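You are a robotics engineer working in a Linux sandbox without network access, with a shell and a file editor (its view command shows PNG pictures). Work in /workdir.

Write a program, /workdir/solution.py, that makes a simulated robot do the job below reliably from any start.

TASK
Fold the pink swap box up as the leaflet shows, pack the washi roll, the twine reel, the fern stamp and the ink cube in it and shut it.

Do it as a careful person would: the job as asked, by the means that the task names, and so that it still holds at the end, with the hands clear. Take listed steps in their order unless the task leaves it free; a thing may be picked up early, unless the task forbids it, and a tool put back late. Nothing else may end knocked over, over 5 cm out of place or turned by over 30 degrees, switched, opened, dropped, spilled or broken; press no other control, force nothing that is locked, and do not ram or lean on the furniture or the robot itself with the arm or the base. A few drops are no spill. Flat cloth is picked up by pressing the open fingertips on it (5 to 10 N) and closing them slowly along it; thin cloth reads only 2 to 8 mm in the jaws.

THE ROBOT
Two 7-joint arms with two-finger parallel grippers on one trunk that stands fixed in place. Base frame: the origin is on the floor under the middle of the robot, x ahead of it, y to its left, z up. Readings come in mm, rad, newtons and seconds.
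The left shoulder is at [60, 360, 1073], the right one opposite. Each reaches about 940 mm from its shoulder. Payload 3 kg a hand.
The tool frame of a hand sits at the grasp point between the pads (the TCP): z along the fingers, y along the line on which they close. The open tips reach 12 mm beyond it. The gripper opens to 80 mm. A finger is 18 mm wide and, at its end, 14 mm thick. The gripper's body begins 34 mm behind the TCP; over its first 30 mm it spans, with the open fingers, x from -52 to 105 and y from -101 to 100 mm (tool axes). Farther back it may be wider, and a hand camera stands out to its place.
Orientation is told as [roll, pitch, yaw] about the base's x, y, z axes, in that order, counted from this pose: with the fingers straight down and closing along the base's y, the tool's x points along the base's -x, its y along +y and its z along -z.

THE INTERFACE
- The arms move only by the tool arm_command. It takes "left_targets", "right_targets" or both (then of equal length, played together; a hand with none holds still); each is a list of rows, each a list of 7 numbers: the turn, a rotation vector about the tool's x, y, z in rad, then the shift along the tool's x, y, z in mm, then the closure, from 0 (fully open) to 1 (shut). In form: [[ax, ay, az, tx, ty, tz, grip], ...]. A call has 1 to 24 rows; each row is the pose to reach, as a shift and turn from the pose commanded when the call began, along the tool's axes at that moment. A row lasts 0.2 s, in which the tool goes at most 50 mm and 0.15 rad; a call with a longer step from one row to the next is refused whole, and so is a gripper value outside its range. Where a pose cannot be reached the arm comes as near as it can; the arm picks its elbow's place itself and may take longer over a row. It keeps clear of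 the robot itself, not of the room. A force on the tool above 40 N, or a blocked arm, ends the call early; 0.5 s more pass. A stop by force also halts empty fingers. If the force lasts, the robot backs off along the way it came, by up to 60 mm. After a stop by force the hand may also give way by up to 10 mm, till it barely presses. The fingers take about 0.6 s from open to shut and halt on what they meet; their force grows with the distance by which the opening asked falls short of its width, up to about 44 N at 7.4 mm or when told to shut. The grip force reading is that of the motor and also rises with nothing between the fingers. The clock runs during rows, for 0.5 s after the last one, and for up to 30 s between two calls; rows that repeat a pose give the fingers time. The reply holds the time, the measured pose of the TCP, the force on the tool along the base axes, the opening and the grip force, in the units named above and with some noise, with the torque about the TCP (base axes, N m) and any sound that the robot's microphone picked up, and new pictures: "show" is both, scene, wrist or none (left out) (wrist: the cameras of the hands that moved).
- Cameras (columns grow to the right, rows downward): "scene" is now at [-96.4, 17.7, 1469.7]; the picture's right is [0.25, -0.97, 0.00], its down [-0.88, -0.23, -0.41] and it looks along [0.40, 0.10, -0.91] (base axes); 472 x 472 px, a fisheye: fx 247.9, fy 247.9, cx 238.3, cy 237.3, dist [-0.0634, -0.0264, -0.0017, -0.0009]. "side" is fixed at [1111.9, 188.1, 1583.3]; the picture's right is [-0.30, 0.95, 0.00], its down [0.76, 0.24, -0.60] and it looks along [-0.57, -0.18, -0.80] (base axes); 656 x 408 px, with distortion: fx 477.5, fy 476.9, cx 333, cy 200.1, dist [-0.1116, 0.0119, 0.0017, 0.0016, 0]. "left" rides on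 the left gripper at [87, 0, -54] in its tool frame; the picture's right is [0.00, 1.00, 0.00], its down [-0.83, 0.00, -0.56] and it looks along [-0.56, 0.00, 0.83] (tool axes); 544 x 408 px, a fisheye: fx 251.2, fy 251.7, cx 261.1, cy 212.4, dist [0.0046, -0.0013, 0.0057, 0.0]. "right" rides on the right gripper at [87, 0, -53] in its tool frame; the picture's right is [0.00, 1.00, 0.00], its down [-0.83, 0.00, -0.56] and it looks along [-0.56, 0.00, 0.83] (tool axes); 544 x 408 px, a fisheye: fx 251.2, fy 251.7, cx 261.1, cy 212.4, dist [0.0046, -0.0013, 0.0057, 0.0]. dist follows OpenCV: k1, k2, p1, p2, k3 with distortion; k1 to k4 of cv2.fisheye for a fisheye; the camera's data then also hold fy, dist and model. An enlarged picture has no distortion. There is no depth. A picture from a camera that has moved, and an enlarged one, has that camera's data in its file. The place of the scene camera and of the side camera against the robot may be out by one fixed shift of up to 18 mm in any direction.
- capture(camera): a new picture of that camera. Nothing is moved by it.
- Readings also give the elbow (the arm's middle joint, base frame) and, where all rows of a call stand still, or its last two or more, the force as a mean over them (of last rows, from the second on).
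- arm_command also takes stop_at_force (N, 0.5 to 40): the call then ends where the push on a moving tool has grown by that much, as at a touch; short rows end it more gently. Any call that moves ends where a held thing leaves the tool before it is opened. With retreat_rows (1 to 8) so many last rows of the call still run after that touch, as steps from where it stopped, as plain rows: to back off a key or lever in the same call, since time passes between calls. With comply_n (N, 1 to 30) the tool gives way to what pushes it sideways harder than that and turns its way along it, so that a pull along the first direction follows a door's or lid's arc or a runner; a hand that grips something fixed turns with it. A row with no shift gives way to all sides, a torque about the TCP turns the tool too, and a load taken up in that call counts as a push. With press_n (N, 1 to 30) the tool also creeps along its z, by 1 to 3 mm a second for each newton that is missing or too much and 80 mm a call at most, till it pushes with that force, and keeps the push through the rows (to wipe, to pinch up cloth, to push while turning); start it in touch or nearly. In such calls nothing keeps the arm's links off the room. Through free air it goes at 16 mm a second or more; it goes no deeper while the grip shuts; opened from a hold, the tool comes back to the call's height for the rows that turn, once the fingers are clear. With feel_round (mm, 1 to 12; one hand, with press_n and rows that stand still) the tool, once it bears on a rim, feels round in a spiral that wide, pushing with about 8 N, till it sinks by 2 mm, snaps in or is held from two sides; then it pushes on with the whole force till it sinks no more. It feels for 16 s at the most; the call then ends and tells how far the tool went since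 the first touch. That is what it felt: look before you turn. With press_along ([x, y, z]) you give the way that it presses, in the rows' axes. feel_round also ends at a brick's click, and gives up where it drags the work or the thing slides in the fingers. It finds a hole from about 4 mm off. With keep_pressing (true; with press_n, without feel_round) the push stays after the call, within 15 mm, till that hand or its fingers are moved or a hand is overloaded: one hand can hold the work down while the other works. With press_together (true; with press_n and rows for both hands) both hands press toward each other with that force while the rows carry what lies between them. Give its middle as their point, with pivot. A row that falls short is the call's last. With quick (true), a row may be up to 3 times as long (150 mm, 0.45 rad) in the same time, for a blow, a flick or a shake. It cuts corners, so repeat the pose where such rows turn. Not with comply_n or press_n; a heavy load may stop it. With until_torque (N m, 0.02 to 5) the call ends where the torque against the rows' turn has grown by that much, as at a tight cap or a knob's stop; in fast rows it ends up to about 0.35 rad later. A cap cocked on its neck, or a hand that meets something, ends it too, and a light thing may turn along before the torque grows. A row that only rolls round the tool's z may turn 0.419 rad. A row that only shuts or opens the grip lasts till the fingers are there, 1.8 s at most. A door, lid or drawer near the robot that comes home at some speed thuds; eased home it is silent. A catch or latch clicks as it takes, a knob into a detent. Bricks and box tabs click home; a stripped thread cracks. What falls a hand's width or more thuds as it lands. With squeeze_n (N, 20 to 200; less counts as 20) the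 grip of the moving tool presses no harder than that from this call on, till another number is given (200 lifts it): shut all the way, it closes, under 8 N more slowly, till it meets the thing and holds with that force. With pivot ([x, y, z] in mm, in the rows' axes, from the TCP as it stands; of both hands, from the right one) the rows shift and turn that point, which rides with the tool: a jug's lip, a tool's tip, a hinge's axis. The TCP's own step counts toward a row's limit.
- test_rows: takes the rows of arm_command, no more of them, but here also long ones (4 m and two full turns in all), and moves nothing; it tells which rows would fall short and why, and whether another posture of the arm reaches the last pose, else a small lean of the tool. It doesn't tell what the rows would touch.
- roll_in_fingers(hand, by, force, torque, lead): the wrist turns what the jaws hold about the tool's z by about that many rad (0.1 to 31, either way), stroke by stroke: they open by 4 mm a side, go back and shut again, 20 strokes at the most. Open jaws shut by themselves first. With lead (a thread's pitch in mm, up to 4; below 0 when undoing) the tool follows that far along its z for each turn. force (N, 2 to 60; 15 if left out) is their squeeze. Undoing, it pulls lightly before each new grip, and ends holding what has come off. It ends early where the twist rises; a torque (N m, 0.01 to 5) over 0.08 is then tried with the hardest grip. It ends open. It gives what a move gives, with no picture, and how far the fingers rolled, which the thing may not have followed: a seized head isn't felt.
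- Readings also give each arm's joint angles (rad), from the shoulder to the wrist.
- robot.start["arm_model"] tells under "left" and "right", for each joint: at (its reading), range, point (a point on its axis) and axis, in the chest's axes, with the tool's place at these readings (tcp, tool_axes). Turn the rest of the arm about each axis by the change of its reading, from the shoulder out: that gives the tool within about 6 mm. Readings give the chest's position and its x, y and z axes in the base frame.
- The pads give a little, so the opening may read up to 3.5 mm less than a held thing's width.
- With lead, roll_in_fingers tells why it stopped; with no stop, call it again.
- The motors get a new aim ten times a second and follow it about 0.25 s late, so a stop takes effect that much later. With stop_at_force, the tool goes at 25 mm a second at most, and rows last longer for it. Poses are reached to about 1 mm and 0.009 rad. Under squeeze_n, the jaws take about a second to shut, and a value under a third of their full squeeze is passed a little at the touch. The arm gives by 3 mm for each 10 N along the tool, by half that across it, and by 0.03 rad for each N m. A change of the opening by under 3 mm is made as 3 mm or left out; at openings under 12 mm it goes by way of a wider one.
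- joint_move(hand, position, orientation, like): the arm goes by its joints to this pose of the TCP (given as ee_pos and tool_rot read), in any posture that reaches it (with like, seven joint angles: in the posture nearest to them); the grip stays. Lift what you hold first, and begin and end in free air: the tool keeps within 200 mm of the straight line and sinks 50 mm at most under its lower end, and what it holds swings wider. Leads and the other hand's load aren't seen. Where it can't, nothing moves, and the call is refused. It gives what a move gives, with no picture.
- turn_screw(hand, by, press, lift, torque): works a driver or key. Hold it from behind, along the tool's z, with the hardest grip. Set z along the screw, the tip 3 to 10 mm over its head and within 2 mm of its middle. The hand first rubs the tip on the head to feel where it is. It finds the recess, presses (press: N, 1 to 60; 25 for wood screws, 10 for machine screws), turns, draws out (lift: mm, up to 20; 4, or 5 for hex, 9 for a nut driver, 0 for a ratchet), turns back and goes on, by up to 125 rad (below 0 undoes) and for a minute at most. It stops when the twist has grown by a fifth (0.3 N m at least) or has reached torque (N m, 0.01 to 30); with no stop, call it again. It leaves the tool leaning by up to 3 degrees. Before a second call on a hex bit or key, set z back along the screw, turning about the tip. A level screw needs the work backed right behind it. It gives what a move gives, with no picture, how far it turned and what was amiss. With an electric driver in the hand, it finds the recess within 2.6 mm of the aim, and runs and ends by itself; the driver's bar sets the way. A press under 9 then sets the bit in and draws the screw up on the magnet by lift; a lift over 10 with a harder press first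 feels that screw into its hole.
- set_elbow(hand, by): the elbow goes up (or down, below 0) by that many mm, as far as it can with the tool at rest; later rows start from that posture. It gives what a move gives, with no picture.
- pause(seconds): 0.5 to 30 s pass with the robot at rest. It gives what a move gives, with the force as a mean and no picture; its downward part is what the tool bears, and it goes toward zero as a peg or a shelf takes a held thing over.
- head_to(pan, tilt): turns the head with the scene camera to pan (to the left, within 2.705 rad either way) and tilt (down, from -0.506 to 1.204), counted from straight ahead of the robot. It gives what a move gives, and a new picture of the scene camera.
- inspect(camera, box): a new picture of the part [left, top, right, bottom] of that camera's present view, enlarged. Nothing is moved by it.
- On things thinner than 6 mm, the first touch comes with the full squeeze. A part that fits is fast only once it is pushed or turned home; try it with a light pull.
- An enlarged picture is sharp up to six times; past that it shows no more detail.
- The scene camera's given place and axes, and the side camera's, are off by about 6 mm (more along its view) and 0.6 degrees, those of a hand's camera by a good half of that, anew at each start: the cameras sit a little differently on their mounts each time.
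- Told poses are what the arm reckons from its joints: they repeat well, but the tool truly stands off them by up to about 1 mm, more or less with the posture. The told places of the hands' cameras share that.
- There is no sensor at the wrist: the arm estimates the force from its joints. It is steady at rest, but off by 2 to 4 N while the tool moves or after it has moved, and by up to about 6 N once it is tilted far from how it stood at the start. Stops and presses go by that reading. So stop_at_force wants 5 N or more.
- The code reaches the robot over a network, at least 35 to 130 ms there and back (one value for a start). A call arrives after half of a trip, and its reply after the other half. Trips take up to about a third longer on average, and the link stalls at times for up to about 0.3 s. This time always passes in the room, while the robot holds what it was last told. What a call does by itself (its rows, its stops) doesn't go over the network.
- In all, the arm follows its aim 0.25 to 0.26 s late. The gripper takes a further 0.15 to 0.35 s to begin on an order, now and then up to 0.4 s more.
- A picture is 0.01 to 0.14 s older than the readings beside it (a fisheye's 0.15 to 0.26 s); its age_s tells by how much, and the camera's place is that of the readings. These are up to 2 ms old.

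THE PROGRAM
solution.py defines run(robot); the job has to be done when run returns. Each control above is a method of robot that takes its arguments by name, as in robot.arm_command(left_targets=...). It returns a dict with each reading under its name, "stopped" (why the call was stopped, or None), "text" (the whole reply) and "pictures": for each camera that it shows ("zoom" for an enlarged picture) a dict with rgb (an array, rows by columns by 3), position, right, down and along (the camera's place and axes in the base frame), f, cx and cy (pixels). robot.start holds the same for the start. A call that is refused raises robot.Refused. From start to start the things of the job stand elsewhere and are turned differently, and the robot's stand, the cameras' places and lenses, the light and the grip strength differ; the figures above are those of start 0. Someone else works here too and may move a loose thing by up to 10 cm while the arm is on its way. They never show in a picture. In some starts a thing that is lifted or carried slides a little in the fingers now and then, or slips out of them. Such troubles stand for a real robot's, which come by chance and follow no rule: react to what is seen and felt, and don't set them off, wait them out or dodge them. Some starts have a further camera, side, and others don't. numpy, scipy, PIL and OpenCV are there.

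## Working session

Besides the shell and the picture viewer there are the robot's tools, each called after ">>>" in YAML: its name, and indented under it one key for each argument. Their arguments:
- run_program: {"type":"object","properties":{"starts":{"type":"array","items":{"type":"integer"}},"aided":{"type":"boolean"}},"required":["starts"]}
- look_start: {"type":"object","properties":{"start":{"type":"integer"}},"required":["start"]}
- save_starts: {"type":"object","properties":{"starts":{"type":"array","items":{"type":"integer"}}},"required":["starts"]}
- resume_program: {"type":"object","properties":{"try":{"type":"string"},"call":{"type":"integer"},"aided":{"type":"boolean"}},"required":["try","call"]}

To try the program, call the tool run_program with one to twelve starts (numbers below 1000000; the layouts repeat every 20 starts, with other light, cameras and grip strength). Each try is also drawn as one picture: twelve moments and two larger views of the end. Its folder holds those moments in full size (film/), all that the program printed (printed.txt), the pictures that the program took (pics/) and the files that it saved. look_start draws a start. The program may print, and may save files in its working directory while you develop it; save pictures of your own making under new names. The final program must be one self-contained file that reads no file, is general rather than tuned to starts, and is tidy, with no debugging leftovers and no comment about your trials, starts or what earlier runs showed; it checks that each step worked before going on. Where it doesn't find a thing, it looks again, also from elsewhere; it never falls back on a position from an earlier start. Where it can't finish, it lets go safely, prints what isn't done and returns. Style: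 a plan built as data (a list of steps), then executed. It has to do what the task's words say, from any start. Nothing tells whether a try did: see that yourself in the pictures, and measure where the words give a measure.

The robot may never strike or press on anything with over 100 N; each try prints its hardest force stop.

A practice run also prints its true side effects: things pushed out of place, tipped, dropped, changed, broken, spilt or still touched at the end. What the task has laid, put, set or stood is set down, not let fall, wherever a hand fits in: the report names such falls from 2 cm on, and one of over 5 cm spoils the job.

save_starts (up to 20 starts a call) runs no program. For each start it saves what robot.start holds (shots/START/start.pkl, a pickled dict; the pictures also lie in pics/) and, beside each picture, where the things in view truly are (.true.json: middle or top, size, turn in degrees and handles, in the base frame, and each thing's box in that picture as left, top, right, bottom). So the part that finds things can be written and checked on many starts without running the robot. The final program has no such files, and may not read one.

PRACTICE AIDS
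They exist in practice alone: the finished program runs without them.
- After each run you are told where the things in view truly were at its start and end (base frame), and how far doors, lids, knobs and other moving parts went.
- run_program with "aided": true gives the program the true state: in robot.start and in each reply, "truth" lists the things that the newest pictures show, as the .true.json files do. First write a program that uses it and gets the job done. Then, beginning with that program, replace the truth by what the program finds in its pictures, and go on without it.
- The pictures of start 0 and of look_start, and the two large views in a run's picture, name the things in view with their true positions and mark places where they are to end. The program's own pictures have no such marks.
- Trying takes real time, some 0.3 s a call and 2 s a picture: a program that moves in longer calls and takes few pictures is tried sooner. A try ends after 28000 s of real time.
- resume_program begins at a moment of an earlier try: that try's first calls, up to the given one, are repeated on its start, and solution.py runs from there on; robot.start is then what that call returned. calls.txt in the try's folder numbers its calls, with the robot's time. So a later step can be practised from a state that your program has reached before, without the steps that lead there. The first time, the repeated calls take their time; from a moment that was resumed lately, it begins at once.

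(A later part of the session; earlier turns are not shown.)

```bash
cd /workdir; sed -n 371,712p src/5_job.py; cat src/6_plan.py
```

```text
    flat = job.angle['front wall'] < 20
    x = -job.strip_depth() - 22 if flat else -35

    def lifting(angle):
        edge = vec(-FLOOR_Y - 90 * cos(angle), CARD / 2 + 90 * sin(angle)) + 12 * vec(sin(25), -cos(25))
        return job.pose((np.interp(angle, (40, 75), (x, -35)), *edge), axes, corner)

    def rolling(roll, reach, wall=90):
        return job.pose((-35, *on_strip(roll, reach, wall)[0]), axes, corner)

    job.fly('right', (x, -186, 60), axes, corner, width=0)
    job.press('left', (20, 44, 6), attitude(-90, 0, 22), 20, 60)
    if flat:
        job.go('right', (x, -184, -15), axes, corner, step=25)
        job.go('right', (x, -167, -15), axes, corner, step=10)
    arms.go('right', *map(lifting, span(0 if flat else 20, 60, 10)), rolling(0, 36, 75), rolling(0, 36), step=8)
    arms.go('right', *(rolling(r, np.interp(r, (30, 60, 90), (38, 34, 28))) for r in span(15, 90, 15)), step=6)
    arms.pause(5)
    arms.go('right', rolling(60, 34), job.pose((-35, -80, 85), axes, corner),
            job.pose((-35, -130, 100), axes, corner), step=10)


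CURLED = {'front wall': 52, 'wall top': 54, 'inner wall': 60}       # the strip, rolled once and let go
LOCKED = {'front wall': 89, 'wall top': 87, 'inner wall': 92}
CLOSED_UP = 10.8                            # the rolled wall is thinner than this when its tabs are over the slots


def lock_front_wall(job):
    """Rolls the inner wall down between the jaws and pushes its tabs into their slots."""
    arms, outside = job.arms, -FLOOR_Y - CARD / 2

    def rolling(roll, outer, lean, reach=28, wall=90):
        """The inner finger leads the strip; the outer one stands at y = outer."""
        point, normal = on_strip(roll, reach, wall)
        closing = vec(cos(lean), -sin(lean))
        if normal @ closing < 0:
            point = point - 12 * closing
        width = (point[0] - outer) / cos(lean)
        return job.pose((0, *point), attitude(180, 0, lean), (0, -width / 2, 12), width)

    stages = [(50, -175, -20, 30, 40), (55, -145, -20, 30, 60), (65, -120, -20, 30, 80), (75, -104, -20, 30, 88),
              (85, -84, -20), (90, outside, -20), (105, outside, -18), (120, outside, -15),
              (135, outside, -10, 31), (150, outside, -5, 34)]
    poses = [rolling(*stage) for stage in stages]
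    if job.angle['wall top'] + job.angle['inner wall'] > 75:        # curled so far that the outer finger goes first
        poses[:6] = [job.pose((0, y, 20), attitude(180, 0, -30), (0, FULL_OPENING / 2, 12), FULL_OPENING)
                     for y in (-135, outside)]
    job.fly('right', (0, -160, 100), attitude(180, 0, -20), width=poses[0].width)
    job.pin_end('left', 15)
    arms.go('right', poses[0], step=10)
    for pair in zip(poses[::2], poses[1::2]):
        arms.go('right', *pair, step=4, swing=2.9, dwell=2)
    job.angle.update(CURLED)
    for width, z in ((21, 20), (18, 20.5), (15, 21), (12, 22), (8, 22)):
        job.go('right', (0, outside + max(width, 9) / 2, z), attitude(180), width=width, step=2, dwell=3)
    if push_tabs_in(job):
        job.angle.update(LOCKED)
    arms.jaws('right', 40)
    job.rise('right', 70)
    job.go('right', (-20, -170, 100), attitude(150))


def push_tabs_in(job):
    """Works the gripped wall up and down until it closes up over its slots. Returns whether it has."""
    arms, clicks = job.arms, job.arms.clicks
    for _ in range(4):
        for z in (24, 26, 27):
            if arms.opening('right') > CLOSED_UP:
                job.go('right', (0, FRONT_MIDDLE, z), attitude(180), step=2, dwell=3)
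        for z in span(19, 1, 2):
            job.go('right', (0, FRONT_MIDDLE, z), attitude(180), step=2, dwell=2)
            if arms.clicks >= clicks + 2 or arms.force('right')[2] > 28:
                break
        if arms.opening('right') < CLOSED_UP:
            arms.go('right', arms.measured('right'), step=3)
            return True
        job.go('right', (0, FRONT_MIDDLE, 21), attitude(180), step=3, dwell=2)
    return False


def seat_front_wall(job):
    """Presses on the top of the rolled wall until it is level and both tabs have clicked home."""
    arms, y, axes = job.arms, FRONT_MIDDLE + 8, attitude(180, 0, 9)     # tilted to bear on the inner edge
    job.fly('right', (0, y, RIM + 20), axes, width=0)
    job.before_touching()
    job.go('right', (0, y, RIM + 4), axes, step=10, dwell=1)
    for z in span(RIM - 3, RIM - 19, 2):
        job.go('right', (0, y, z), axes, step=2, dwell=2)
        if arms.measured('right').tip[2] < job.sight.table + RIM - 6:
            raise Trouble('the fingers slid off the front wall')
        if arms.force('right')[2] > (23 if arms.clicks >= 2 else 31):
            job.seated = True
            job.angle.update(LOCKED)
            break
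    job.go('right', (0, y, RIM + 20), axes, step=10, dwell=1)


def behind_lid(job, back, lid, reach, x=0.0, by=TIP):
    """The left hand's pose for pushing on the outside of the lid, with back wall and lid at these angles."""
    axes = attitude(-90, 0, np.interp(back, (0, 45), (25, 40)))
    hinge = (x, FLOOR_Y + WALL * cos(back), CARD / 2 + WALL * sin(back))
    return job.pose(against(hinge, (0, 1), back + lid, reach, axes), axes, by)


def raise_back_wall(job):
    """Stands the back wall up by the lid, then lays the lid back so that its flaps can be folded."""
    arms, start = job.arms, attitude(-90, 0, 25)
    job.fly('left', (0, 330, 60), start, width=0)
    grip_front_wall(job)
    level = arms.aim['right']
    toe = job.pose((0, -FLOOR_Y - 1, 0), start, by=(0, 0, 0)).position
    arms.go('right', level.turned(turn(*turn(z=job.sight.place[2]) @ (8, 0, 0)), toe), swing=1.7, dwell=1)
    job.go('left', (0, 330, 7), start)
    job.go('left', (0, 299, 7), start, step=10)
    arms.go('right', level, swing=1.7, dwell=1)
    rising = [behind_lid(job, a, 0, np.interp(a, (0, 20, 50), (167, 165, 130))) for a in (5, *span(10, 90, 10))]
    rising += [behind_lid(job, 90, a, 130) for a in (10, 18, 25)]
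    arms.go('left', *rising, step=14, dwell=2)
    arms.pause(4)
    arms.go('left', *rising[:3:-1], behind_lid(job, 32, 0, 130), job.pose((0, 330, 130), attitude(-90, 0, 40)), step=20)

    def inside(angle):
        point = (0, FLOOR_Y + 150 * cos(angle) - 12 * sin(angle), 6 + 150 * sin(angle))
        return job.pose(point, attitude(-90, 0, np.interp(angle, (0, 50), (10, 0))))

    job.go('left', (0, 310, 225), attitude(-90, 0, 6))
    job.go('left', (0, 150, 225), attitude(-90))
    arms.go('left', *map(inside, (62, 50, 40, 30, 20, 10, 0)), step=14, dwell=2)
    arms.go('left', *map(inside, (10, 20, 30, 40)), step=20)
    free_front_wall(job)


GRIP_HEIGHT = 9                             # of the fingertips over the foot of what they hold
HOVER = 62


def grasp_yaw(job, item):
    """The yaw of the hand, and the play of its jaws, that keep the fingers clearest of the other goods and walls."""
    sight, spot = job.sight, job.sight.spots[item.name]

    def clearance(yaw, play):
        inner = (item.width + play) / 2
        points = spot.foot[:2] + np.array([(x, side * y) for x in (-9, 0, 9) for side in (-1, 1)
                                           for y in (inner, inner + FINGER_THICKNESS)]) @ turn(z=yaw)[:2, :2].T
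        local = abs(sight.in_box_frame(points) - (0, 1))
        gaps = [np.maximum((71 - local).min(axis=1), (local - 83).max(axis=1)).min()]
        for other in ITEMS:
            if other is not item:
                there = sight.spots[other.name]
                gaps.append(distance_to(other, there.yaw, points - there.foot[:2]).min())
        return min(*gaps, play / 2)

    period = item.period or 15
    yaws = wrap(spot.yaw, 90, period) + np.arange(-90, 91, 15)
    options = [(yaw, play) for yaw in yaws if abs(wrap(yaw - spot.yaw, 0, period)) < 1 and 0 <= yaw <= 180
               for play in (16, 10, 6)]
    return max(options, key=lambda option: clearance(*option) - abs(option[0] - 90) / 100)


def hover_over(job, item):
    """Brings the open right hand over an item, and looks until the item is seen right below it."""
    sight = job.sight
    for _ in range(4):
        foot, (yaw, _) = sight.spots[item.name].foot, grasp_yaw(job, item)
        above = Pose(vec(*foot[:2], sight.table + HOVER + TIP[2]), attitude(yaw), FULL_OPENING)
        job.arms.fly('right', above, max(job.arms.aim['right'].tip[2], above.tip[2]))
        view = sight.view('right')
        if not sight.find_goods(view, [item], foot, 0) and not sight.find_goods(view, [item], foot, 128):
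            search_for(job, [item])
        elif np.linalg.norm(sight.spots[item.name].foot - foot) < 8:
            return
    raise Trouble(f'the {item.name} does not stay in its place')


def set_down(job, item, pose, play):
    """Lowers the held item to a pose and lets go of it there."""
    arms = job.arms
    arms.go('right', pose._replace(position=vec(*pose.position[:2], arms.aim['right'].position[2])), step=30, dwell=1)
    arms.settle('right')
    job.before_touching()
    arms.go('right', pose.raised(-6), stop_at_force=6)
    if arms.measured('right').position[2] > pose.position[2] + 14:
        raise Trouble(f'the {item.name} met something on its way down')
    arms.carrying = False
    arms.jaws('right', item.width + play)
    arms.go('right', pose.raised(HOVER - GRIP_HEIGHT), step=15, squeeze_n=200)


def pack(job, item):
    """Takes an item from where it stands and sets it down in its corner of the box."""
    arms, sight = job.arms, job.sight
    hover_over(job, item)
    if job.holds(item):
        return
    spot, (yaw, play) = sight.spots[item.name], grasp_yaw(job, item)
    hold = Pose(spot.foot + (GRIP_HEIGHT + TIP[2]) * UP, attitude(yaw))
    arms.go('right', hold.raised(item.height)._replace(width=item.width + play), dwell=3)
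    if not arms.go('right', hold, stop_at_force=8):
        raise Trouble(f'the fingers met something beside the {item.name}')
    arms.jaws('right', 0, squeeze_n=20)
    if abs(arms.opening('right') - item.width + 0.5) > 4:
        raise Trouble(f'the {item.name} is not in the jaws')
    slot_yaw = wrap(item.slot_yaw, yaw if item.period else 100, 180)
    goal = job.pose((*item.slot, CARD + GRIP_HEIGHT), attitude(slot_yaw))
    arms.carrying = True
    try:
        arms.go('right', hold.raised(RIM + 8), step=20)
        set_down(job, item, goal, 6)
    except Trouble as trouble:
        if 'left the tool' in str(trouble):
            sight.spots[item.name] = spot._replace(foot=vec(*arms.measured('right').position[:2], spot.foot[2]))
            arms.carrying = False
            job.let_go()
            job.untouched = False
            search_for(job, [item])
        else:
            job.untouched = False
            job.rise('right', RIM + 20)
            set_down(job, item, hold, play)
        raise
    arms.jaws('right', FULL_OPENING)
    if not sight.find_goods(sight.view('right'), [item], goal.position, 0, least=0.45):
        search_for(job, [item])


def on_lid(lid, reach, off):
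    """The y and z of a point reach from the lid's crease and off its outside, with the back wall up."""
    return vec(FLOOR_Y - reach * sin(lid) + off * cos(lid), CARD / 2 + WALL + reach * cos(lid) + off * sin(lid))


RIDGE_X = 19.0                              # where a left finger leads the lid, so that the other meets the far wing


def push_lid_over(job):
    """Pushes the lid up and over from behind with one left finger while the right hand pins the front wall."""
    one_finger, x = (0, -(FULL_OPENING + FINGER_THICKNESS) / 2, 12), RIDGE_X - FINGER_THICKNESS / 2
    back, lid, low = job.angle['back wall'], job.angle['lid'], attitude(-90, 0, 25)
    end = FLOOR_Y + WALL * cos(back) + LID_LENGTH * cos(back + lid)
    lying = back + lid < 35
    if lying:
        job.fly('left', (x, end + 40, 60), low, one_finger, FULL_OPENING)
    job.press('right', (0, FRONT_MIDDLE - 1, RIM), attitude(90, 0, -30), 15, 56, by=(8, 0, 12))
    if lying:
        job.go('left', (x, end + 40, 7), low, one_finger)
        job.go('left', (x, end + 6, 7), low, one_finger, step=10)
    way = [(a, 0, np.interp(a, (5, 50), (139, 130))) for a in (5, *span(10, 90, 10))]
    way += [(90, 10, 130), (90, 20, 132), (90, 30, 134), (90, 38, 136)]
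    job.arms.go('left', *(behind_lid(job, *w, x, one_finger) for w in way if w[0] + w[1] > back + lid - 30),
                step=12, dwell=2)


def guide_wings_in(job):
    """Brings the lid over, squeezes both wings inward and lowers them between the sides."""
    arms, near = job.arms, attitude(33, -30, -10)

    def astride(lid, width, roll=30, lean=5):
        """One left finger holds the lid's ridge down; the other crosses the far wing's front edge."""
        point = on_lid(lid, LID_LENGTH, 0) + (-1, 1.6)
        return job.pose((RIDGE_X, *point), attitude(-93, roll, lean), (0, -width / 2, 12), width)

    def beside(lid, out):
        """The right fingers stand outside the near wing."""
        corner = (*np.sign(near[0, :2]) * (FINGER_WIDTH / 2, FINGER_THICKNESS), 12)
        return job.pose((-out, *on_lid(lid, 122, -17)), near, corner, 0)

    def release(lid):
        arms.move({'left': [astride(lid, 74, 27)], 'right': [beside(lid, 92)]}, step=5, dwell=2)
        job.go('right', (-120, -130, CRUISE), attitude(50, -10, -10))

    def give_up(lid, reason):
        """Lets the lid rise along its arc, so that it does not kick the box away."""
        release(lid)
        arms.go('left', *(astride(a, 74, np.interp(a, (20, 40), (0, 27)), np.interp(a, (0, 40), (30, 5)))
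                          for a in span(lid, -10, 5)), step=6)
        job.go('left', (40, 170, 240), attitude(-90, 0, 20), width=FULL_OPENING)
        job.go('left', (40, 270, 200), attitude(-90))
        raise Trouble(reason)

    push_lid_over(job)
    arms.go('left', astride(41, 80, 0, 38), astride(41, 80, 0, 15), astride(41, 80, 24), step=6, dwell=1)
    job.rise('right', 62)
    job.go('right', (0, -120, 70), attitude(90, 0, -30))
    job.go('right', (-110, -110, 110), attitude(52, -20, -15), width=0)
    arms.go('right', beside(41, 115), dwell=1)
    arms.settle('right')
    arms.go('right', beside(41, 92), dwell=2)
    slack = arms.force('left') - arms.force('right')
    for width, roll, out in ((70, 27, 79), (55.5, 30, 65)):
        arms.move({'left': [astride(41, width, roll)], 'right': [beside(41, out)]}, step=3, dwell=3)
    if job.attempt == 0 and (arms.force('left') - arms.force('right') - slack)[0] < 3:
        give_up(41, 'the box slipped out from between the fingers')
    free = arms.force('left')[2]
    for angles in ((44, 47), (50, 53), (56, 59, 62)):
        arms.move({'left': [astride(a, 55.5) for a in angles], 'right': [beside(a, 65) for a in angles]},
                  step=4, dwell=2)
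        if arms.force('left')[2] > free + 9:
            give_up(angles[-1], 'the wings have caught on the sides')
    release(62)
    job.rise('left')


def shut_lid(job):
    """Lowers the lid with the left hand while the right one leads the tuck in behind the front wall."""
    arms, guide, corner = job.arms, attitude(90, 0, -38), (-FINGER_WIDTH / 2, 0, 12)

    def cupping(lid):
        """One finger stands behind the back wall, the other lies on the lid."""
        behind = vec(FLOOR_Y + CARD / 2 + 0.5, 33)
        points = np.array([on_lid(lid, reach, CARD / 2) for reach in span(30, 100, 0.1)])
        y, z = behind - points[np.argmin(abs(np.linalg.norm(points - behind, axis=1) - FULL_OPENING))]
        return job.pose((0, *behind), attitude(0, 0, np.degrees(np.arctan2(-z, y))),
                        (0, FULL_OPENING / 2, 12), FULL_OPENING)

    def leading(lid):
        reach, slope = np.interp(lid, (68, 80), (18, 8)), 90 + lid + 98
        point = on_lid(lid, LID_LENGTH, 0) + reach * vec(cos(slope), sin(slope))
        return job.pose((0, *point + CARD / 2 * vec(sin(slope), -cos(slope))), guide, corner)

    now = job.angle['lid']
    first = cupping(now - 4)
    behind = turn(z=job.sight.place[2]) @ (0, 12, 0)
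    if now < 80:
        job.fly('right', (0, -115, 70), guide, corner, width=0)
    arms.fly('left', first._replace(position=first.position + 2 * behind + 50 * UP), job.sight.table + CRUISE)
    job.before_touching()
    arms.go('left', first._replace(position=first.position + behind), first, step=8)
    if now < 80:
        now = max(now, 68)
        arms.go('left', cupping(now), step=5, dwell=1)
        job.go('right', (0, -100, 66), guide, corner)
        arms.go('right', leading(now), step=4, dwell=2)
        angles = span(now, 81, 3)[1:]
        arms.move({'left': [cupping(a) for a in angles], 'right': [leading(a) for a in angles]}, step=2, dwell=2)
        arms.go('right', job.pose((0, -100, 75), guide, corner), job.pose((0, -150, 110), guide, corner))
    for lid in (85, 90, 94):
        arms.go('left', cupping(lid), step=3, dwell=2)
        if arms.force('left')[2] > 18:
            break
    last = arms.aim['left']
    arms.go('left', last._replace(position=last.position + behind / 2 + 8 * UP), step=5)


# ---------------------------------------------------------------------------------------------- the plan

@dataclass(frozen=True)
class Step:
    """A piece of the work: it is tried until the look that follows it shows that it is done."""
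    name: str
    act: Callable
    arguments: tuple = ()
    goal: dict = field(default_factory=dict)        # crease: its lowest, usual and highest angle when done
    check: Callable = lambda job, *arguments: True  # what else has to hold
    also_moves: tuple = ()                          # further creases that the step may bend
    needs: Optional['Step'] = None                  # what is seen to before each try
    tries: int = 3
    then_look: bool = True

    def is_done(self, job):
        return (all(low <= job.angle[crease] <= high for crease, (low, _, high) in self.goal.items())
                and self.check(job, *self.arguments))


SIDES = ('far side', 'near side')
FAR_EARS, NEAR_EARS = ('far front ear', 'far back ear'), ('near front ear', 'near back ear')
FRONT_EARS, BACK_EARS = zip(FAR_EARS, NEAR_EARS)
WINGS = ('far wing', 'near wing')
LID = ('back wall', 'lid')
UPRIGHT, TURNED_IN = (74, 85, 120), (40, 55, 110)


def blank_at(station, slack=1.0):
    return Step('slide the blank into place', drag_blank, (station,), check=partial(Job.stands_at, slack=slack),
                tries=7)


def box_at(station, slack=1.0):
    return Step('slide the box into place', move_box, (station,), check=partial(Job.stands_at, slack=slack),
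                also_moves=LID)


EARS_IN_REACH = Step('bring the back ears within reach', drag_blank, ('ears',), check=Job.within_reach, tries=5)
STRIP_OVER_EDGE = Step("bring the front over the table's edge", drag_blank, ('blank',), check=Job.overhangs, tries=7)

PLAN = [
    Step('find the blank and the table', survey, check=Job.knows_table, then_look=False),
    Step('find the goods', find_tray, check=Job.knows_goods, tries=2),
    Step('fold the far side up', fold_flap, ('far side',), {'far side': UPRIGHT},
         also_moves=FAR_EARS, needs=blank_at('blank')),
    Step('fold the near side up', fold_flap, ('near side',), {'near side': UPRIGHT},
         also_moves=NEAR_EARS, needs=blank_at('blank', 3)),
    Step('fold the front ears in', fold_ears, ('front',), dict.fromkeys(FRONT_EARS, UPRIGHT),
         also_moves=SIDES, needs=blank_at('blank', 4)),
    Step('fold the back ears in', fold_ears, ('back',), dict.fromkeys(BACK_EARS, UPRIGHT),
         also_moves=SIDES, needs=EARS_IN_REACH),
    Step('square the sides', square_sides, (), dict.fromkeys(SIDES, (78, 85, 100)), needs=EARS_IN_REACH),
    Step('raise the front wall', raise_front_wall, (), {'front wall': (30, 49, 100), 'wall top': (-10, 42, 120)},
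         check=Job.strip_is_creased, also_moves=('inner wall',), needs=STRIP_OVER_EDGE),
    Step('roll the front wall over', lock_front_wall, (), {'front wall': (78, 89, 105)}, also_moves=SIDES, tries=4),
    Step('press its tabs home', seat_front_wall, check=Job.tabs_are_home),
    Step('raise the back wall', raise_back_wall, check=Job.back_is_creased, also_moves=LID, needs=box_at('lid')),
    Step('fold the far wing in', fold_flap, ('far wing',), {'far wing': TURNED_IN},
         also_moves=LID, needs=box_at('lid')),
    Step('fold the tuck in', fold_flap, ('tuck',), {'tuck': (76, 96, 135)}, also_moves=LID, needs=box_at('lid', 1.5)),
    Step('fold the near wing in', fold_flap, ('near wing',), {'near wing': TURNED_IN},
         also_moves=('tuck',) + LID, needs=box_at('wing', 1.5)),
    *(Step(f'pack the {item.name}', pack, (item,), check=Job.holds, needs=box_at('goods', 1.5), tries=6)
      for item in ITEMS),
    box_at('shutting'),
    Step('press the front wall level again', seat_front_wall, check=Job.tabs_are_home),
    Step('bring the lid over, wings inside', guide_wings_in, (),
         {'back wall': (78, 90, 100), 'lid': (50, 61, 100), **dict.fromkeys(WINGS, (72, 87, 135))}),
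    Step('shut the lid, tuck inside', shut_lid, (), {'lid': (86, 91, 100), 'back wall': (84, 90, 96)}),
]


def carry_out(job, step):
    """Tries a step until it is done. Returns whether it is."""
    for attempt in range(step.tries):
        if step.is_done(job) or step.needs and not carry_out(job, step.needs):
            break
        job.attempt = attempt
        try:
            step.act(job, *step.arguments)
        except Trouble as trouble:
            print(f'Trouble in "{step.name}": {trouble}')
            job.let_go()
        if step.then_look:
            job.look((*step.goal, *step.also_moves), {crease: usual for crease, (_, usual, _) in step.goal.items()})
    return step.is_done(job)


def run(robot):
    job, remaining = Job(robot), list(PLAN)
    try:
        while remaining and carry_out(job, remaining[0]):
            remaining.pop(0)
    except (Trouble, robot.Refused) as trouble:
        print(f'Cannot go on: {trouble}')
        job.let_go()
    if remaining:
        print('Not done: ' + '; '.join(step.name for step in remaining))
    else:
        print('The box is folded, packed and shut.')
```

```bash
cd /workdir; cat src/4a_view.py src/4b_sight.py
```

```text
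# ---------------------------------------------------------------------------------------------- pictures

def read(image, pixels):
    """The image's values at sub-pixel places; NaN outside it."""
    flat = pixels.reshape(-1, pixels.shape[-2], 2).astype(np.float32)
    values = cv2.remap(image, flat, None, cv2.INTER_LINEAR, borderValue=(np.nan,) * 4)
    return values.reshape(pixels.shape[:-1] + image.shape[2:])


def gripper_blinds(tool):
    """Outlines of what an open gripper hides from its own camera."""
    return [tool.position + np.array([(10, y, z) for y in span(y0, y1, 10)]
                                     + [(10, y, -60) for y in span(y1, y0, 10)]) @ tool.axes.T
            for y0, y1, z in ((-95, -30, 17), (30, 95, 17), (-250, 250, -27))]


def arm_blinds(tool, elbow, picture):
    """Discs that cover a hand and its forearm in a picture from afar."""
    balls = [(tool.position + tool.axes @ point, radius) for point, radius in (
        ((0, -46, -12), 30), ((0, 46, -12), 30), ((0, -60, -70), 55), ((0, 60, -70), 55), ((80, 0, -65), 45),
        ((0, 0, -80), 65), ((0, 0, -130), 65), ((0, 0, -170), 70))]
    wrist = tool.position - WRIST * tool.axes[:, 2]
    balls += [(point, 85) for point in np.linspace(wrist, elbow, 12)]
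    ring = np.outer(cos(span(0, 360, 20)), picture['right']) + np.outer(sin(span(0, 360, 20)), picture['down'])
    return [point + radius * ring for point, radius in balls]


class View:
    """A picture and its camera.

    The mount is a shift and a turn that correct the camera's told place. The blinds outline what the robot hides.
    """

    def __init__(self, picture, camera, mount, blinds=()):
        self.camera, self.picture = camera, picture
        self.told_axes = np.array([picture[axis] for axis in ('right', 'down', 'along')], float)
        self.remount(mount)
        self.rgb = picture['rgb'].astype(np.float32)
        self.hidden = hidden = self._unlit() | (self.cover(blinds) > 0)
        red, green, blue = cv2.split(self.rgb)
        light, chroma = red + green + blue, red + blue - 2 * green
        lit = ~hidden & (light > np.median(light[~hidden]) * 0.6)
        chroma -= light * np.percentile(chroma[lit] / light[lit], 35)
        self.pink = np.clip(cv2.GaussianBlur(chroma / (light + 60), (0, 0), 0.8) / 0.06 - 1.2, -1, 1) * ~hidden
        self.chroma = np.where(hidden, np.nan, cv2.GaussianBlur(chroma, (0, 0), 0.6)).astype(np.float32)
        self.shade = np.where(hidden, np.nan, cv2.GaussianBlur(np.log(light + 40), (0, 0), 0.6)).astype(np.float32)
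        self.rgb[hidden] = np.nan

    def remount(self, mount):
        self.position = vec(*self.picture['position']) + mount[:3] @ self.told_axes
        self.axes = turn(*mount[3:]) @ self.told_axes

    def _unlit(self):
        """The pixels that lie outside the lens's circle."""
        dark = (cv2.blur(self.rgb.max(axis=2), (5, 5)) < 12).astype(np.uint8)
        rows, columns = np.indices(dark.shape)
        off_axis = np.hypot(columns - self.picture['cx'], rows - self.picture['cy']) / self.picture['f']
        return (cv2.dilate(dark, np.ones((11, 11))) > 0) & (off_axis > 0.85)

    def project(self, points):
        local = (points - self.position) @ self.axes.T
        aside = np.hypot(local[..., 0], local[..., 1]) + 1e-9
        angle = np.arctan2(aside, local[..., 2])
        if self.picture.get('model') == 'fisheye':
            bent = angle * np.polyval([*self.picture['dist'][3::-1], 1], np.minimum(angle, 1.3) ** 2)
        else:
            bent = np.tan(np.minimum(angle, 1.3))
        focal = self.picture['f'], self.picture.get('fy', self.picture['f'])
        middle = self.picture['cx'], self.picture['cy']
        return local[..., :2] * (bent / aside)[..., None] * focal + middle

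    def cover(self, outlines):
        """A mask of the pixels inside any of these outlines."""
        mask = np.zeros(self.rgb.shape[:2], np.uint8)
        for outline in outlines:
            cv2.fillPoly(mask, [np.round(self.project(outline) * 16).astype(np.int32)], 1, shift=4)
        return mask

    def from_above(self, image, middle, half, step=1.0):
        """What the image shows of a level square round a point; rows run along y, columns along x."""
        x, y = np.meshgrid(*[np.arange(-half, half + step / 2, step)] * 2)
        return read(image, self.project(middle + np.dstack((x, y, 0 * x))))


# ---------------------------------------------------------------------------------------------- the box in pictures

FLAT_ORIGIN = vec(120, 175)


def draw_flat_blank():
    """The number of the panel, counted from 1, at each millimetre of the flat blank."""
    flat = np.zeros((484, 241), np.uint8)
    for number, panel in enumerate(PANELS.values(), 1):
        cv2.fillPoly(flat, [np.round(np.array(panel.outline) + FLAT_ORIGIN).astype(np.int32)], number)
    return flat


def trace_rims():
    """Points along the panels' outlines: their panel, place and outward direction on the flat blank."""
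    rows = []
    for number, panel in enumerate(PANELS.values()):
        corners = np.array(panel.outline, float)
        sense = np.sign(cv2.contourArea(corners.astype(np.float32), True))
        for a, b in zip(corners, np.roll(corners, -1, axis=0)):
            count = max(1, round(np.linalg.norm(b - a) / 5))
            outward = sense * vec(b[1] - a[1], a[0] - b[0]) / np.linalg.norm(b - a)
            rows += [(number, *a + (b - a) * (k + 0.5) / count, 0, *outward, 0) for k in range(count)]
    rows = np.array(rows)
    return rows[:, 0].astype(int), rows[:, 1:4], rows[:, 4:]


FLAT_BLANK = draw_flat_blank()
RIM_PANEL, RIM_POINT, RIM_OUTWARD = trace_rims()
CREASES = list(PANELS)[1:]


def is_cut(panel, point, outward):
    """Whether the outline is a cut edge at this point, and not a crease."""
    name = list(PANELS)[panel]
    column, row = np.round((point + 1.8 * outward)[:2] + FLAT_ORIGIN).astype(int)
    beyond = list(PANELS)[FLAT_BLANK[row, column] - 1] if FLAT_BLANK[row, column] else ''
    return not beyond or name != PANELS[beyond].parent and beyond != PANELS[name].parent


RIM_IS_CUT = np.array([is_cut(*rim) for rim in zip(RIM_PANEL, RIM_POINT, RIM_OUTWARD)])


class Shape:
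    """The box at a state: x, y and yaw of its floor, then the angles of its creases."""

    def __init__(self, state, table):
        frames = {'floor': (turn(z=state[2]), vec(*state[:2], table + CARD / 2))}
        for name, angle in zip(CREASES, state[3:]):
            panel = PANELS[name]
            axes, origin = frames[panel.parent]
            folded = axes @ turn(*vec(*panel.axis) * angle)
            frames[name] = folded, origin + (axes - folded)[:, :2] @ panel.hinge
        self.axes, self.origins = map(np.array, zip(*frames.values()))
        angles = dict(zip(CREASES, state[3:]))
        self.covered = np.array([name.endswith('ear') and angles[name.split()[1] + ' wall'] > 75
                                 for name in PANELS])[RIM_PANEL]
        self.outward = np.einsum('nij,nj->ni', self.axes[RIM_PANEL], RIM_OUTWARD)
        self.middle_rim = np.einsum('nij,nj->ni', self.axes[RIM_PANEL], RIM_POINT) + self.origins[RIM_PANEL]

    def rim(self, view):
        """The outlines of the pink: the faces turned to the camera, and the cuts along the flutes."""
        normals = self.axes[:, :, 2]
        facing = np.tanh(((view.position - self.origins) * normals).sum(axis=1) / 10)
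        cut_shown = np.clip(((view.position - self.middle_rim) * self.outward).sum(axis=1) / 10, 0, 1)
        depth = CARD * (0.5 - cut_shown * RIM_IS_CUT * RIM_OUTWARD[:, 1] ** 2)
        return self.middle_rim + (normals * facing[:, None])[RIM_PANEL] * depth[:, None]

    def cover(self, view):
        return view.cover(np.split(self.rim(view), np.flatnonzero(np.diff(RIM_PANEL)) + 1))

    def first_hit(self, view, points):
        """How far before each point its line of sight first meets card; -inf where it meets none."""
        eye = np.einsum('pji,pj->pi', self.axes, view.position - self.origins)[:, None]
        rays = (points - view.position) @ self.axes
        share = -eye[..., 2] / (rays[..., 2] + 1e-9)
        spot = np.clip(eye[..., :2] + share[..., None] * rays[..., :2] + FLAT_ORIGIN + 0.5,
                       0, vec(*FLAT_BLANK.shape[::-1]) - 1).astype(int)
        met = (FLAT_BLANK[spot[..., 1], spot[..., 0]] == np.arange(1, len(PANELS) + 1)[:, None]) & (share > 0)
        return (1 - np.where(met, share, np.inf).min(axis=0)) * np.linalg.norm(points - view.position, axis=1)

    def edges(self, view):
        """The rim as the camera sees it."""
        rim = self.rim(view)
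        along = np.cross(self.axes[RIM_PANEL, :, 2], self.outward)
        sight = (rim - view.position) / np.linalg.norm(rim - view.position, axis=1, keepdims=True)
        across = np.cross(along, sight)
        across *= np.sign((across * self.outward).sum(axis=1, keepdims=True)) / np.linalg.norm(
            across, axis=1, keepdims=True)
        pixels = view.project(rim)
        tangent, beyond = view.project(rim + along) - pixels, view.project(rim + across) - pixels
        normal = tangent[:, ::-1] * (1, -1)
        normal *= np.sign((normal * beyond).sum(axis=1, keepdims=True)) / np.linalg.norm(normal, axis=1, keepdims=True)
        face_on = abs((self.axes[RIM_PANEL, :, 2] * sight).sum(axis=1)) > 0.12
        seen = (self.first_hit(view, rim) < 3) & face_on & ~self.covered
        skyline = seen & np.isinf(self.first_hit(view, rim + 3.5 * across))
        cut_shown = seen & RIM_IS_CUT & ((self.outward * sight).sum(axis=1) < -0.45)
        return Edges(pixels, normal, np.linalg.norm(tangent, axis=1), seen & RIM_IS_CUT, skyline, cut_shown)


class Edges(NamedTuple):
    pixels: np.ndarray
    normal: np.ndarray                      # in the picture, away from the panel
    scale: np.ndarray                       # pixels for each millimetre along the edge
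    cut: np.ndarray                         # a cut edge that nothing hides
    skyline: np.ndarray                     # an edge with no card behind it
    cut_shown: np.ndarray                   # a cut edge whose grey flutes face the camera

    def profiles(self, image, which, offsets):
        return read(image, self.pixels[which, None] + offsets[:, None] * self.normal[which, None])


def overlap(views, shape):
    """Pink pixels less other pixels under the shape."""
    return sum(float((view.pink * shape.cover(view)).sum()) for view in views)


def likeness(views, shape):
    """The overlap, plus a reward where a cut edge inside the outline lies on an edge of the picture."""
    total = overlap(views, shape)
    for view in views:
        edges = shape.edges(view)
        which = edges.cut & ~edges.skyline
        if which.any():
            inner, on, outer = edges.profiles(view.chroma, which, vec(-1.3, 0.8, 3)).T
            step = np.diff(edges.profiles(view.shade, which, vec(-1.5, 1.8)))[:, 0]
            flutes = (np.minimum(inner, outer) - on) / (inner + 20) / 0.08
            evidence = np.clip(np.maximum(flutes, abs(step) / 0.2), 0, 1) - 0.35
            total += 15 * np.nansum(evidence * edges.scale[which])
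    return total


def climb(score, state, moves):
    """Takes whichever of the moves raises the score, until none does."""
    best, improved = score(state), True
    while improved:
        improved = False
        for move in moves:
            for way in (move, -move):
                while (value := score(state + way)) > best:
                    state, best, improved = state + way, value, True
    return state


def match_edges(view, shape, reach):
    """Looks across each edge of the shape for the place where the pink ends."""
    edges = shape.edges(view)
    which = np.flatnonzero(edges.skyline | edges.cut_shown)
    offsets = np.arange(-reach - 1.5, reach + 1.6, 0.5)
    chroma = edges.profiles(view.chroma, which, offsets)
    fall = np.nan_to_num(chroma[:, :-4] - chroma[:, 4:])
    best = fall[:, 1:-1].argmax(axis=1) + 1
    before, peak, after = (fall[np.arange(len(best)), best + k] for k in (-1, 0, 1))
    found = np.isfinite(chroma).all(axis=1) & (peak > np.maximum(before, after)) & (
        peak > np.where(edges.skyline[which], 0.25, 0.12) * np.maximum(np.nan_to_num(chroma).max(axis=1), 50))
    offset = offsets[best + 2] + 0.25 * (before - after) / np.minimum(before - 2 * peak + after, -1e-6)
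    normal = edges.normal[which]
    share = found.sum() / max(np.isfinite(chroma).all(axis=1).sum(), 40)
    return which[found], normal[found], ((edges.pixels[which] * normal).sum(axis=1) + offset)[found], share


def fit_edges(views, start, spread, build, reaches=(7, 4, 2.5, 2)):
    """Refines the numbers from which build makes a shape. Returns them, and the share of edges that fit."""
    numbers = start
    for reach in reaches:
        shape = build(numbers)
        matches = [match_edges(view, shape, reach) for view in views]

        def misfit(steps):
            shape = build(start + steps * spread)
            off = np.concatenate([(view.project(shape.rim(view)[which]) * normal).sum(axis=1) - place
                                  for view, (which, normal, place, _) in zip(views, matches)])
            soft = reach / 4
            return np.concatenate((np.sign(off) * soft * np.sqrt(np.log1p((off / soft) ** 2)), steps))

        numbers = start + least_squares(misfit, (numbers - start) / spread, diff_step=None, max_nfev=8).x * spread
    build(numbers)
    return numbers, [match[3] for match in matches]


def search_blank(views, table, middle, half, step):
    """The x, y and yaw at which the flat blank covers most pink, and the share of it that is pink."""
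    middle = vec(*middle[:2], table + CARD)
    tops = np.array([view.from_above(np.where(view.hidden, np.nan, view.pink), middle, half, step) for view in views])
    pink = (np.nansum(tops, axis=0) / np.maximum(np.isfinite(tops).sum(axis=0), 1)).astype(np.float32)
    grid = np.arange(-round(312 / step), round(312 / step) + 1) * step
    best = (-1.0, None)
    for yaw in span(-60, 60, step / 2):
        flat = np.dstack(np.meshgrid(grid, grid)) @ turn(z=yaw)[:2, :2] + FLAT_ORIGIN
        mask = np.minimum(cv2.remap(FLAT_BLANK, flat.astype(np.float32), None, cv2.INTER_NEAREST), 1)
        _, share, _, spot = cv2.minMaxLoc(cv2.filter2D(pink, -1, mask / mask.sum(), borderType=cv2.BORDER_CONSTANT))
        if share > best[0]:
            best = share, vec(*middle[:2] + vec(*spot) * step - half, yaw)
    return best[::-1]


def track_box(views, table, guesses, loose):
    """The state of the box that explains the pictures best, and the share of its edges that fit."""
    unit = np.eye(len(guesses[0]))
    creases = [3 + CREASES.index(name) for name in loose]

    def moves(mm, degrees=0):
        shifts = [unit[0] * mm, unit[1] * mm, unit[2] * mm / 3, (unit[2] + unit[0]) * mm / 3]
        bends = [unit[k] for k in creases] + [unit[k] - unit[k + 1] for k in creases if k + 1 in creases]
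        return shifts + [bend * degrees for bend in bends if degrees]

    def rough(state):
        return overlap(views, Shape(state, table))

    def fine(state):
        doubt = min(np.minimum(abs(state - guess)[creases], 30).sum() for guess in guesses)
        return likeness(views, Shape(state, table)) - 3 * doubt

    def scan(score, state, step):
        for k in creases:
            trials = [state + unit[k] * (angle - state[k]) for angle in span(-36, 135, step)]
            state = max([state] + trials, key=score)
        return state

    def approach(guess):
        state = climb(rough, guess, moves(18) + moves(6) + moves(2))
        return climb(fine, scan(fine, state, 9), moves(2, 5))

    state = max(map(approach, guesses), key=fine)
    state = climb(fine, scan(fine, state, 4.5), moves(1, 2))
    spread = np.r_[3, 3, 1, np.full(len(CREASES), 1.0)]
    spread[creases] = 3
    state, shares = fit_edges(views, state, spread, lambda numbers: Shape(numbers, table), (3, 2))
    return state, np.median(shares)


def find_edge(views, table, place):
    """A point and the yaw of the table's near edge: the line of strongest colour step before the blank."""
    half = 330
    middle, offsets = vec(place[0] - 250, place[1] - 40, table), np.arange(-half, half + 1)
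    total, count = np.zeros((2, len(offsets), len(offsets)), np.float32)
    for view in views:
        top = np.log(view.from_above(view.rgb, middle, half) + 20)
        step = np.tanh(2 * np.linalg.norm(np.roll(top, -2, axis=1) - np.roll(top, 2, axis=1), axis=2))
        card = cv2.dilate((view.from_above(view.pink, middle, half) > 0).astype(np.uint8), np.ones((11, 11)))
        usable = np.isfinite(step) & (card == 0) & (middle[0] + offsets < view.position[0] - 10)
        total += np.where(usable, step, 0)
        count += usable
    best = 0.0, None, None
    for yaw in span(-12, 12, 0.25):
        shear = np.array([[1, np.tan(np.radians(yaw)), -half * np.tan(np.radians(yaw))], [0, 1, 0]])
        sums, counts = (cv2.warpAffine(image, shear, image.shape).sum(axis=0) for image in (total, count))
        line = np.convolve(sums / (counts + 150), (1, 2, 3, 2, 1), 'same') / 9 * (abs(offsets) < 160)
        if line.max() > best[0]:
            best = line.max(), middle[:2] + (offsets[line.argmax()], 0), yaw
    if best[0] < 0.25:
        raise Trouble("the table's edge is not to be seen")
    return best[1:]


# ---------------------------------------------------------------------------------------------- what is known

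CAMERAS = HANDS + ('scene',)
USUAL_TABLE_HEIGHT = 750.0                  # only where the search begins
GOOD_MATCH = 0.62                           # of an item with its looks
GOOD_SHARE = 0.4                            # of the box's edges found in a picture


class Sight:
    """What the cameras have told of the table, the box and the goods."""

    def __init__(self, robot, arms):
        self.robot, self.arms = robot, arms
        self.mounts = dict.fromkeys(CAMERAS, np.zeros(6))
        self.window = None                  # the part of the scene camera's picture that is enlarged
        self.last_scene = None
        self.table = USUAL_TABLE_HEIGHT
        self.edge_point = self.edge_yaw = self.tray_end = None
        self.place = None                   # x, y and yaw of the box's floor
        self.angles = dict.fromkeys(CREASES, 0.0)
        self.spots = {}

    def edge_at(self, y):
        return self.edge_point[0] - (y - self.edge_point[1]) * np.tan(np.radians(self.edge_yaw))

    def in_box_frame(self, points):
        return (points[..., :2] - self.place[:2]) @ turn(z=self.place[2])[:2, :2]

    def ground_at(self, point):
        return BOX_PINK if np.all(abs(self.in_box_frame(point)) < (FLOOR_X, FLOOR_Y)) else (0, 0, 0)

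    def shift_box(self, place):
        """Takes the box to be at a new place, and with it what stands in it."""
        for name, spot in self.spots.items():
            local = self.in_box_frame(spot.foot)
            if np.all(abs(local) < (FLOOR_X, FLOOR_Y)):
                foot = vec(*place[:2] + turn(z=place[2])[:2, :2] @ local, spot.foot[2])
                self.spots[name] = Spot(foot, spot.yaw + place[2] - self.place[2])
        self.place = place

    def view(self, camera):
        if camera in HANDS:
            picture = self.robot.capture(camera=camera)['pictures'][camera]
            blinds = gripper_blinds(self.arms.measured(camera))
        else:
            picture = self.robot.inspect(camera=camera, box=self.window)['pictures']['zoom']
            blinds = [disc for hand in HANDS
                      for disc in arm_blinds(self.arms.measured(hand), self.arms.elbow(hand), picture)]
        return View(picture, camera, self.mounts[camera], blinds)

    def spot_blank(self):
        """Finds the blank roughly, turning the head as needed, and picks the window round the work."""
        for pan, tilt in ((0.2, 0.95), (0.7, 0.95), (-0.4, 0.95), (0.2, 0.6)):
            view = View(self.robot.head_to(pan=pan, tilt=tilt)['pictures']['scene'], 'scene', np.zeros(6))
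            place, share = search_blank([view], self.table, (650, 0), 700, 5)
            if share > 0.2:
                break
        else:
            raise Trouble('the pink blank is not to be seen')
        self.place = place
        corners = view.project(np.array([(place[0] + x, y, self.table) for x in (-290, 170)
                                         for y in (min(place[1], 60) - 200, max(place[1], 200) + 340)]))
        self.window = [int(v) for corner in (corners.min(axis=0), corners.max(axis=0))
                       for v in np.clip(corner, 0, view.rgb.shape[1::-1])]

    def calibrate(self, views, table_is_felt=False):
        """Fits the blank's place, the table's height and the cameras' mounts to views of the flat blank."""
        def build(numbers):
            self.mounts = dict(zip(CAMERAS, numbers[4:].reshape(-1, 6)))
            for view in views:
                view.remount(self.mounts[view.camera])
            return Shape(np.r_[numbers[:3], np.zeros(len(CREASES))], numbers[3])

        numbers = np.r_[self.place, self.table, np.concatenate(list(self.mounts.values()))]
        spread = np.r_[20, 20, 10, 0.01 if table_is_felt else 20, [3, 3, 3, 0.4, 0.4, 0.4] * 2, 12, 12, 12, 1, 1, 1]
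        if not table_is_felt:
            close = [view for view in views if view.camera in HANDS]
            numbers[:3], _ = search_blank(close, self.table, self.place, 450, 3)
            unit = np.eye(len(numbers))
            moves = [unit[k] * size for size in (6, 2) for k in range(4)]
            numbers = climb(lambda trial: overlap(close, build(trial)), numbers, moves)
            moves = [unit[k] * size for size in (6, 2) for k in (-6, -5, -4)]
            numbers = climb(lambda trial: overlap([v for v in views if v not in close], build(trial)), numbers, moves)
        numbers, shares = fit_edges(views, numbers, spread, build)
        if min(shares) < GOOD_SHARE:
            raise Trouble('the pictures do not agree on where the blank lies')
        self.place, self.table = numbers[:3], numbers[3]
        self.last_scene = views[-1]

    def find_box(self, loose, expected):
        """Updates the box's place and the loose creases, given the angles aimed at. Returns whether it is seen."""
        views = [self.view(camera) for camera in CAMERAS]
        guesses = [np.r_[self.place, list(angles.values())] for angles in (self.angles, self.angles | expected)]
        state, share = track_box(views, self.table, guesses, loose)
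        if share < GOOD_SHARE:
            return False
        self.shift_box(state[:3])
        self.angles = dict(zip(CREASES, state[3:]))
        self.last_scene = views[-1]
        return True

    def check_box_stayed(self):
        """Makes sure that no pink has turned up where the last look showed none."""
        before, now = self.last_scene, self.view('scene')
        possible = cv2.dilate(((before.pink > -0.3) | before.hidden).astype(np.uint8), np.ones((9, 9)))
        stray = cv2.erode(((now.pink > 0.6) & (possible == 0)).astype(np.uint8), np.ones((2, 2))).sum()
        if stray > 200:
            raise Trouble('the box has been moved')

    def find_goods(self, view, items, middle, half, least=GOOD_MATCH):
        """Notes where these items stand, as far as the view shows them. Returns the names of those found."""
        fits = {item.name: find_item(view, item, self.table, middle, half, self.ground_at) for item in items}
        found = {name: spot for name, (score, spot) in fits.items() if score > least}
        self.spots.update(found)
        return set(found)
```

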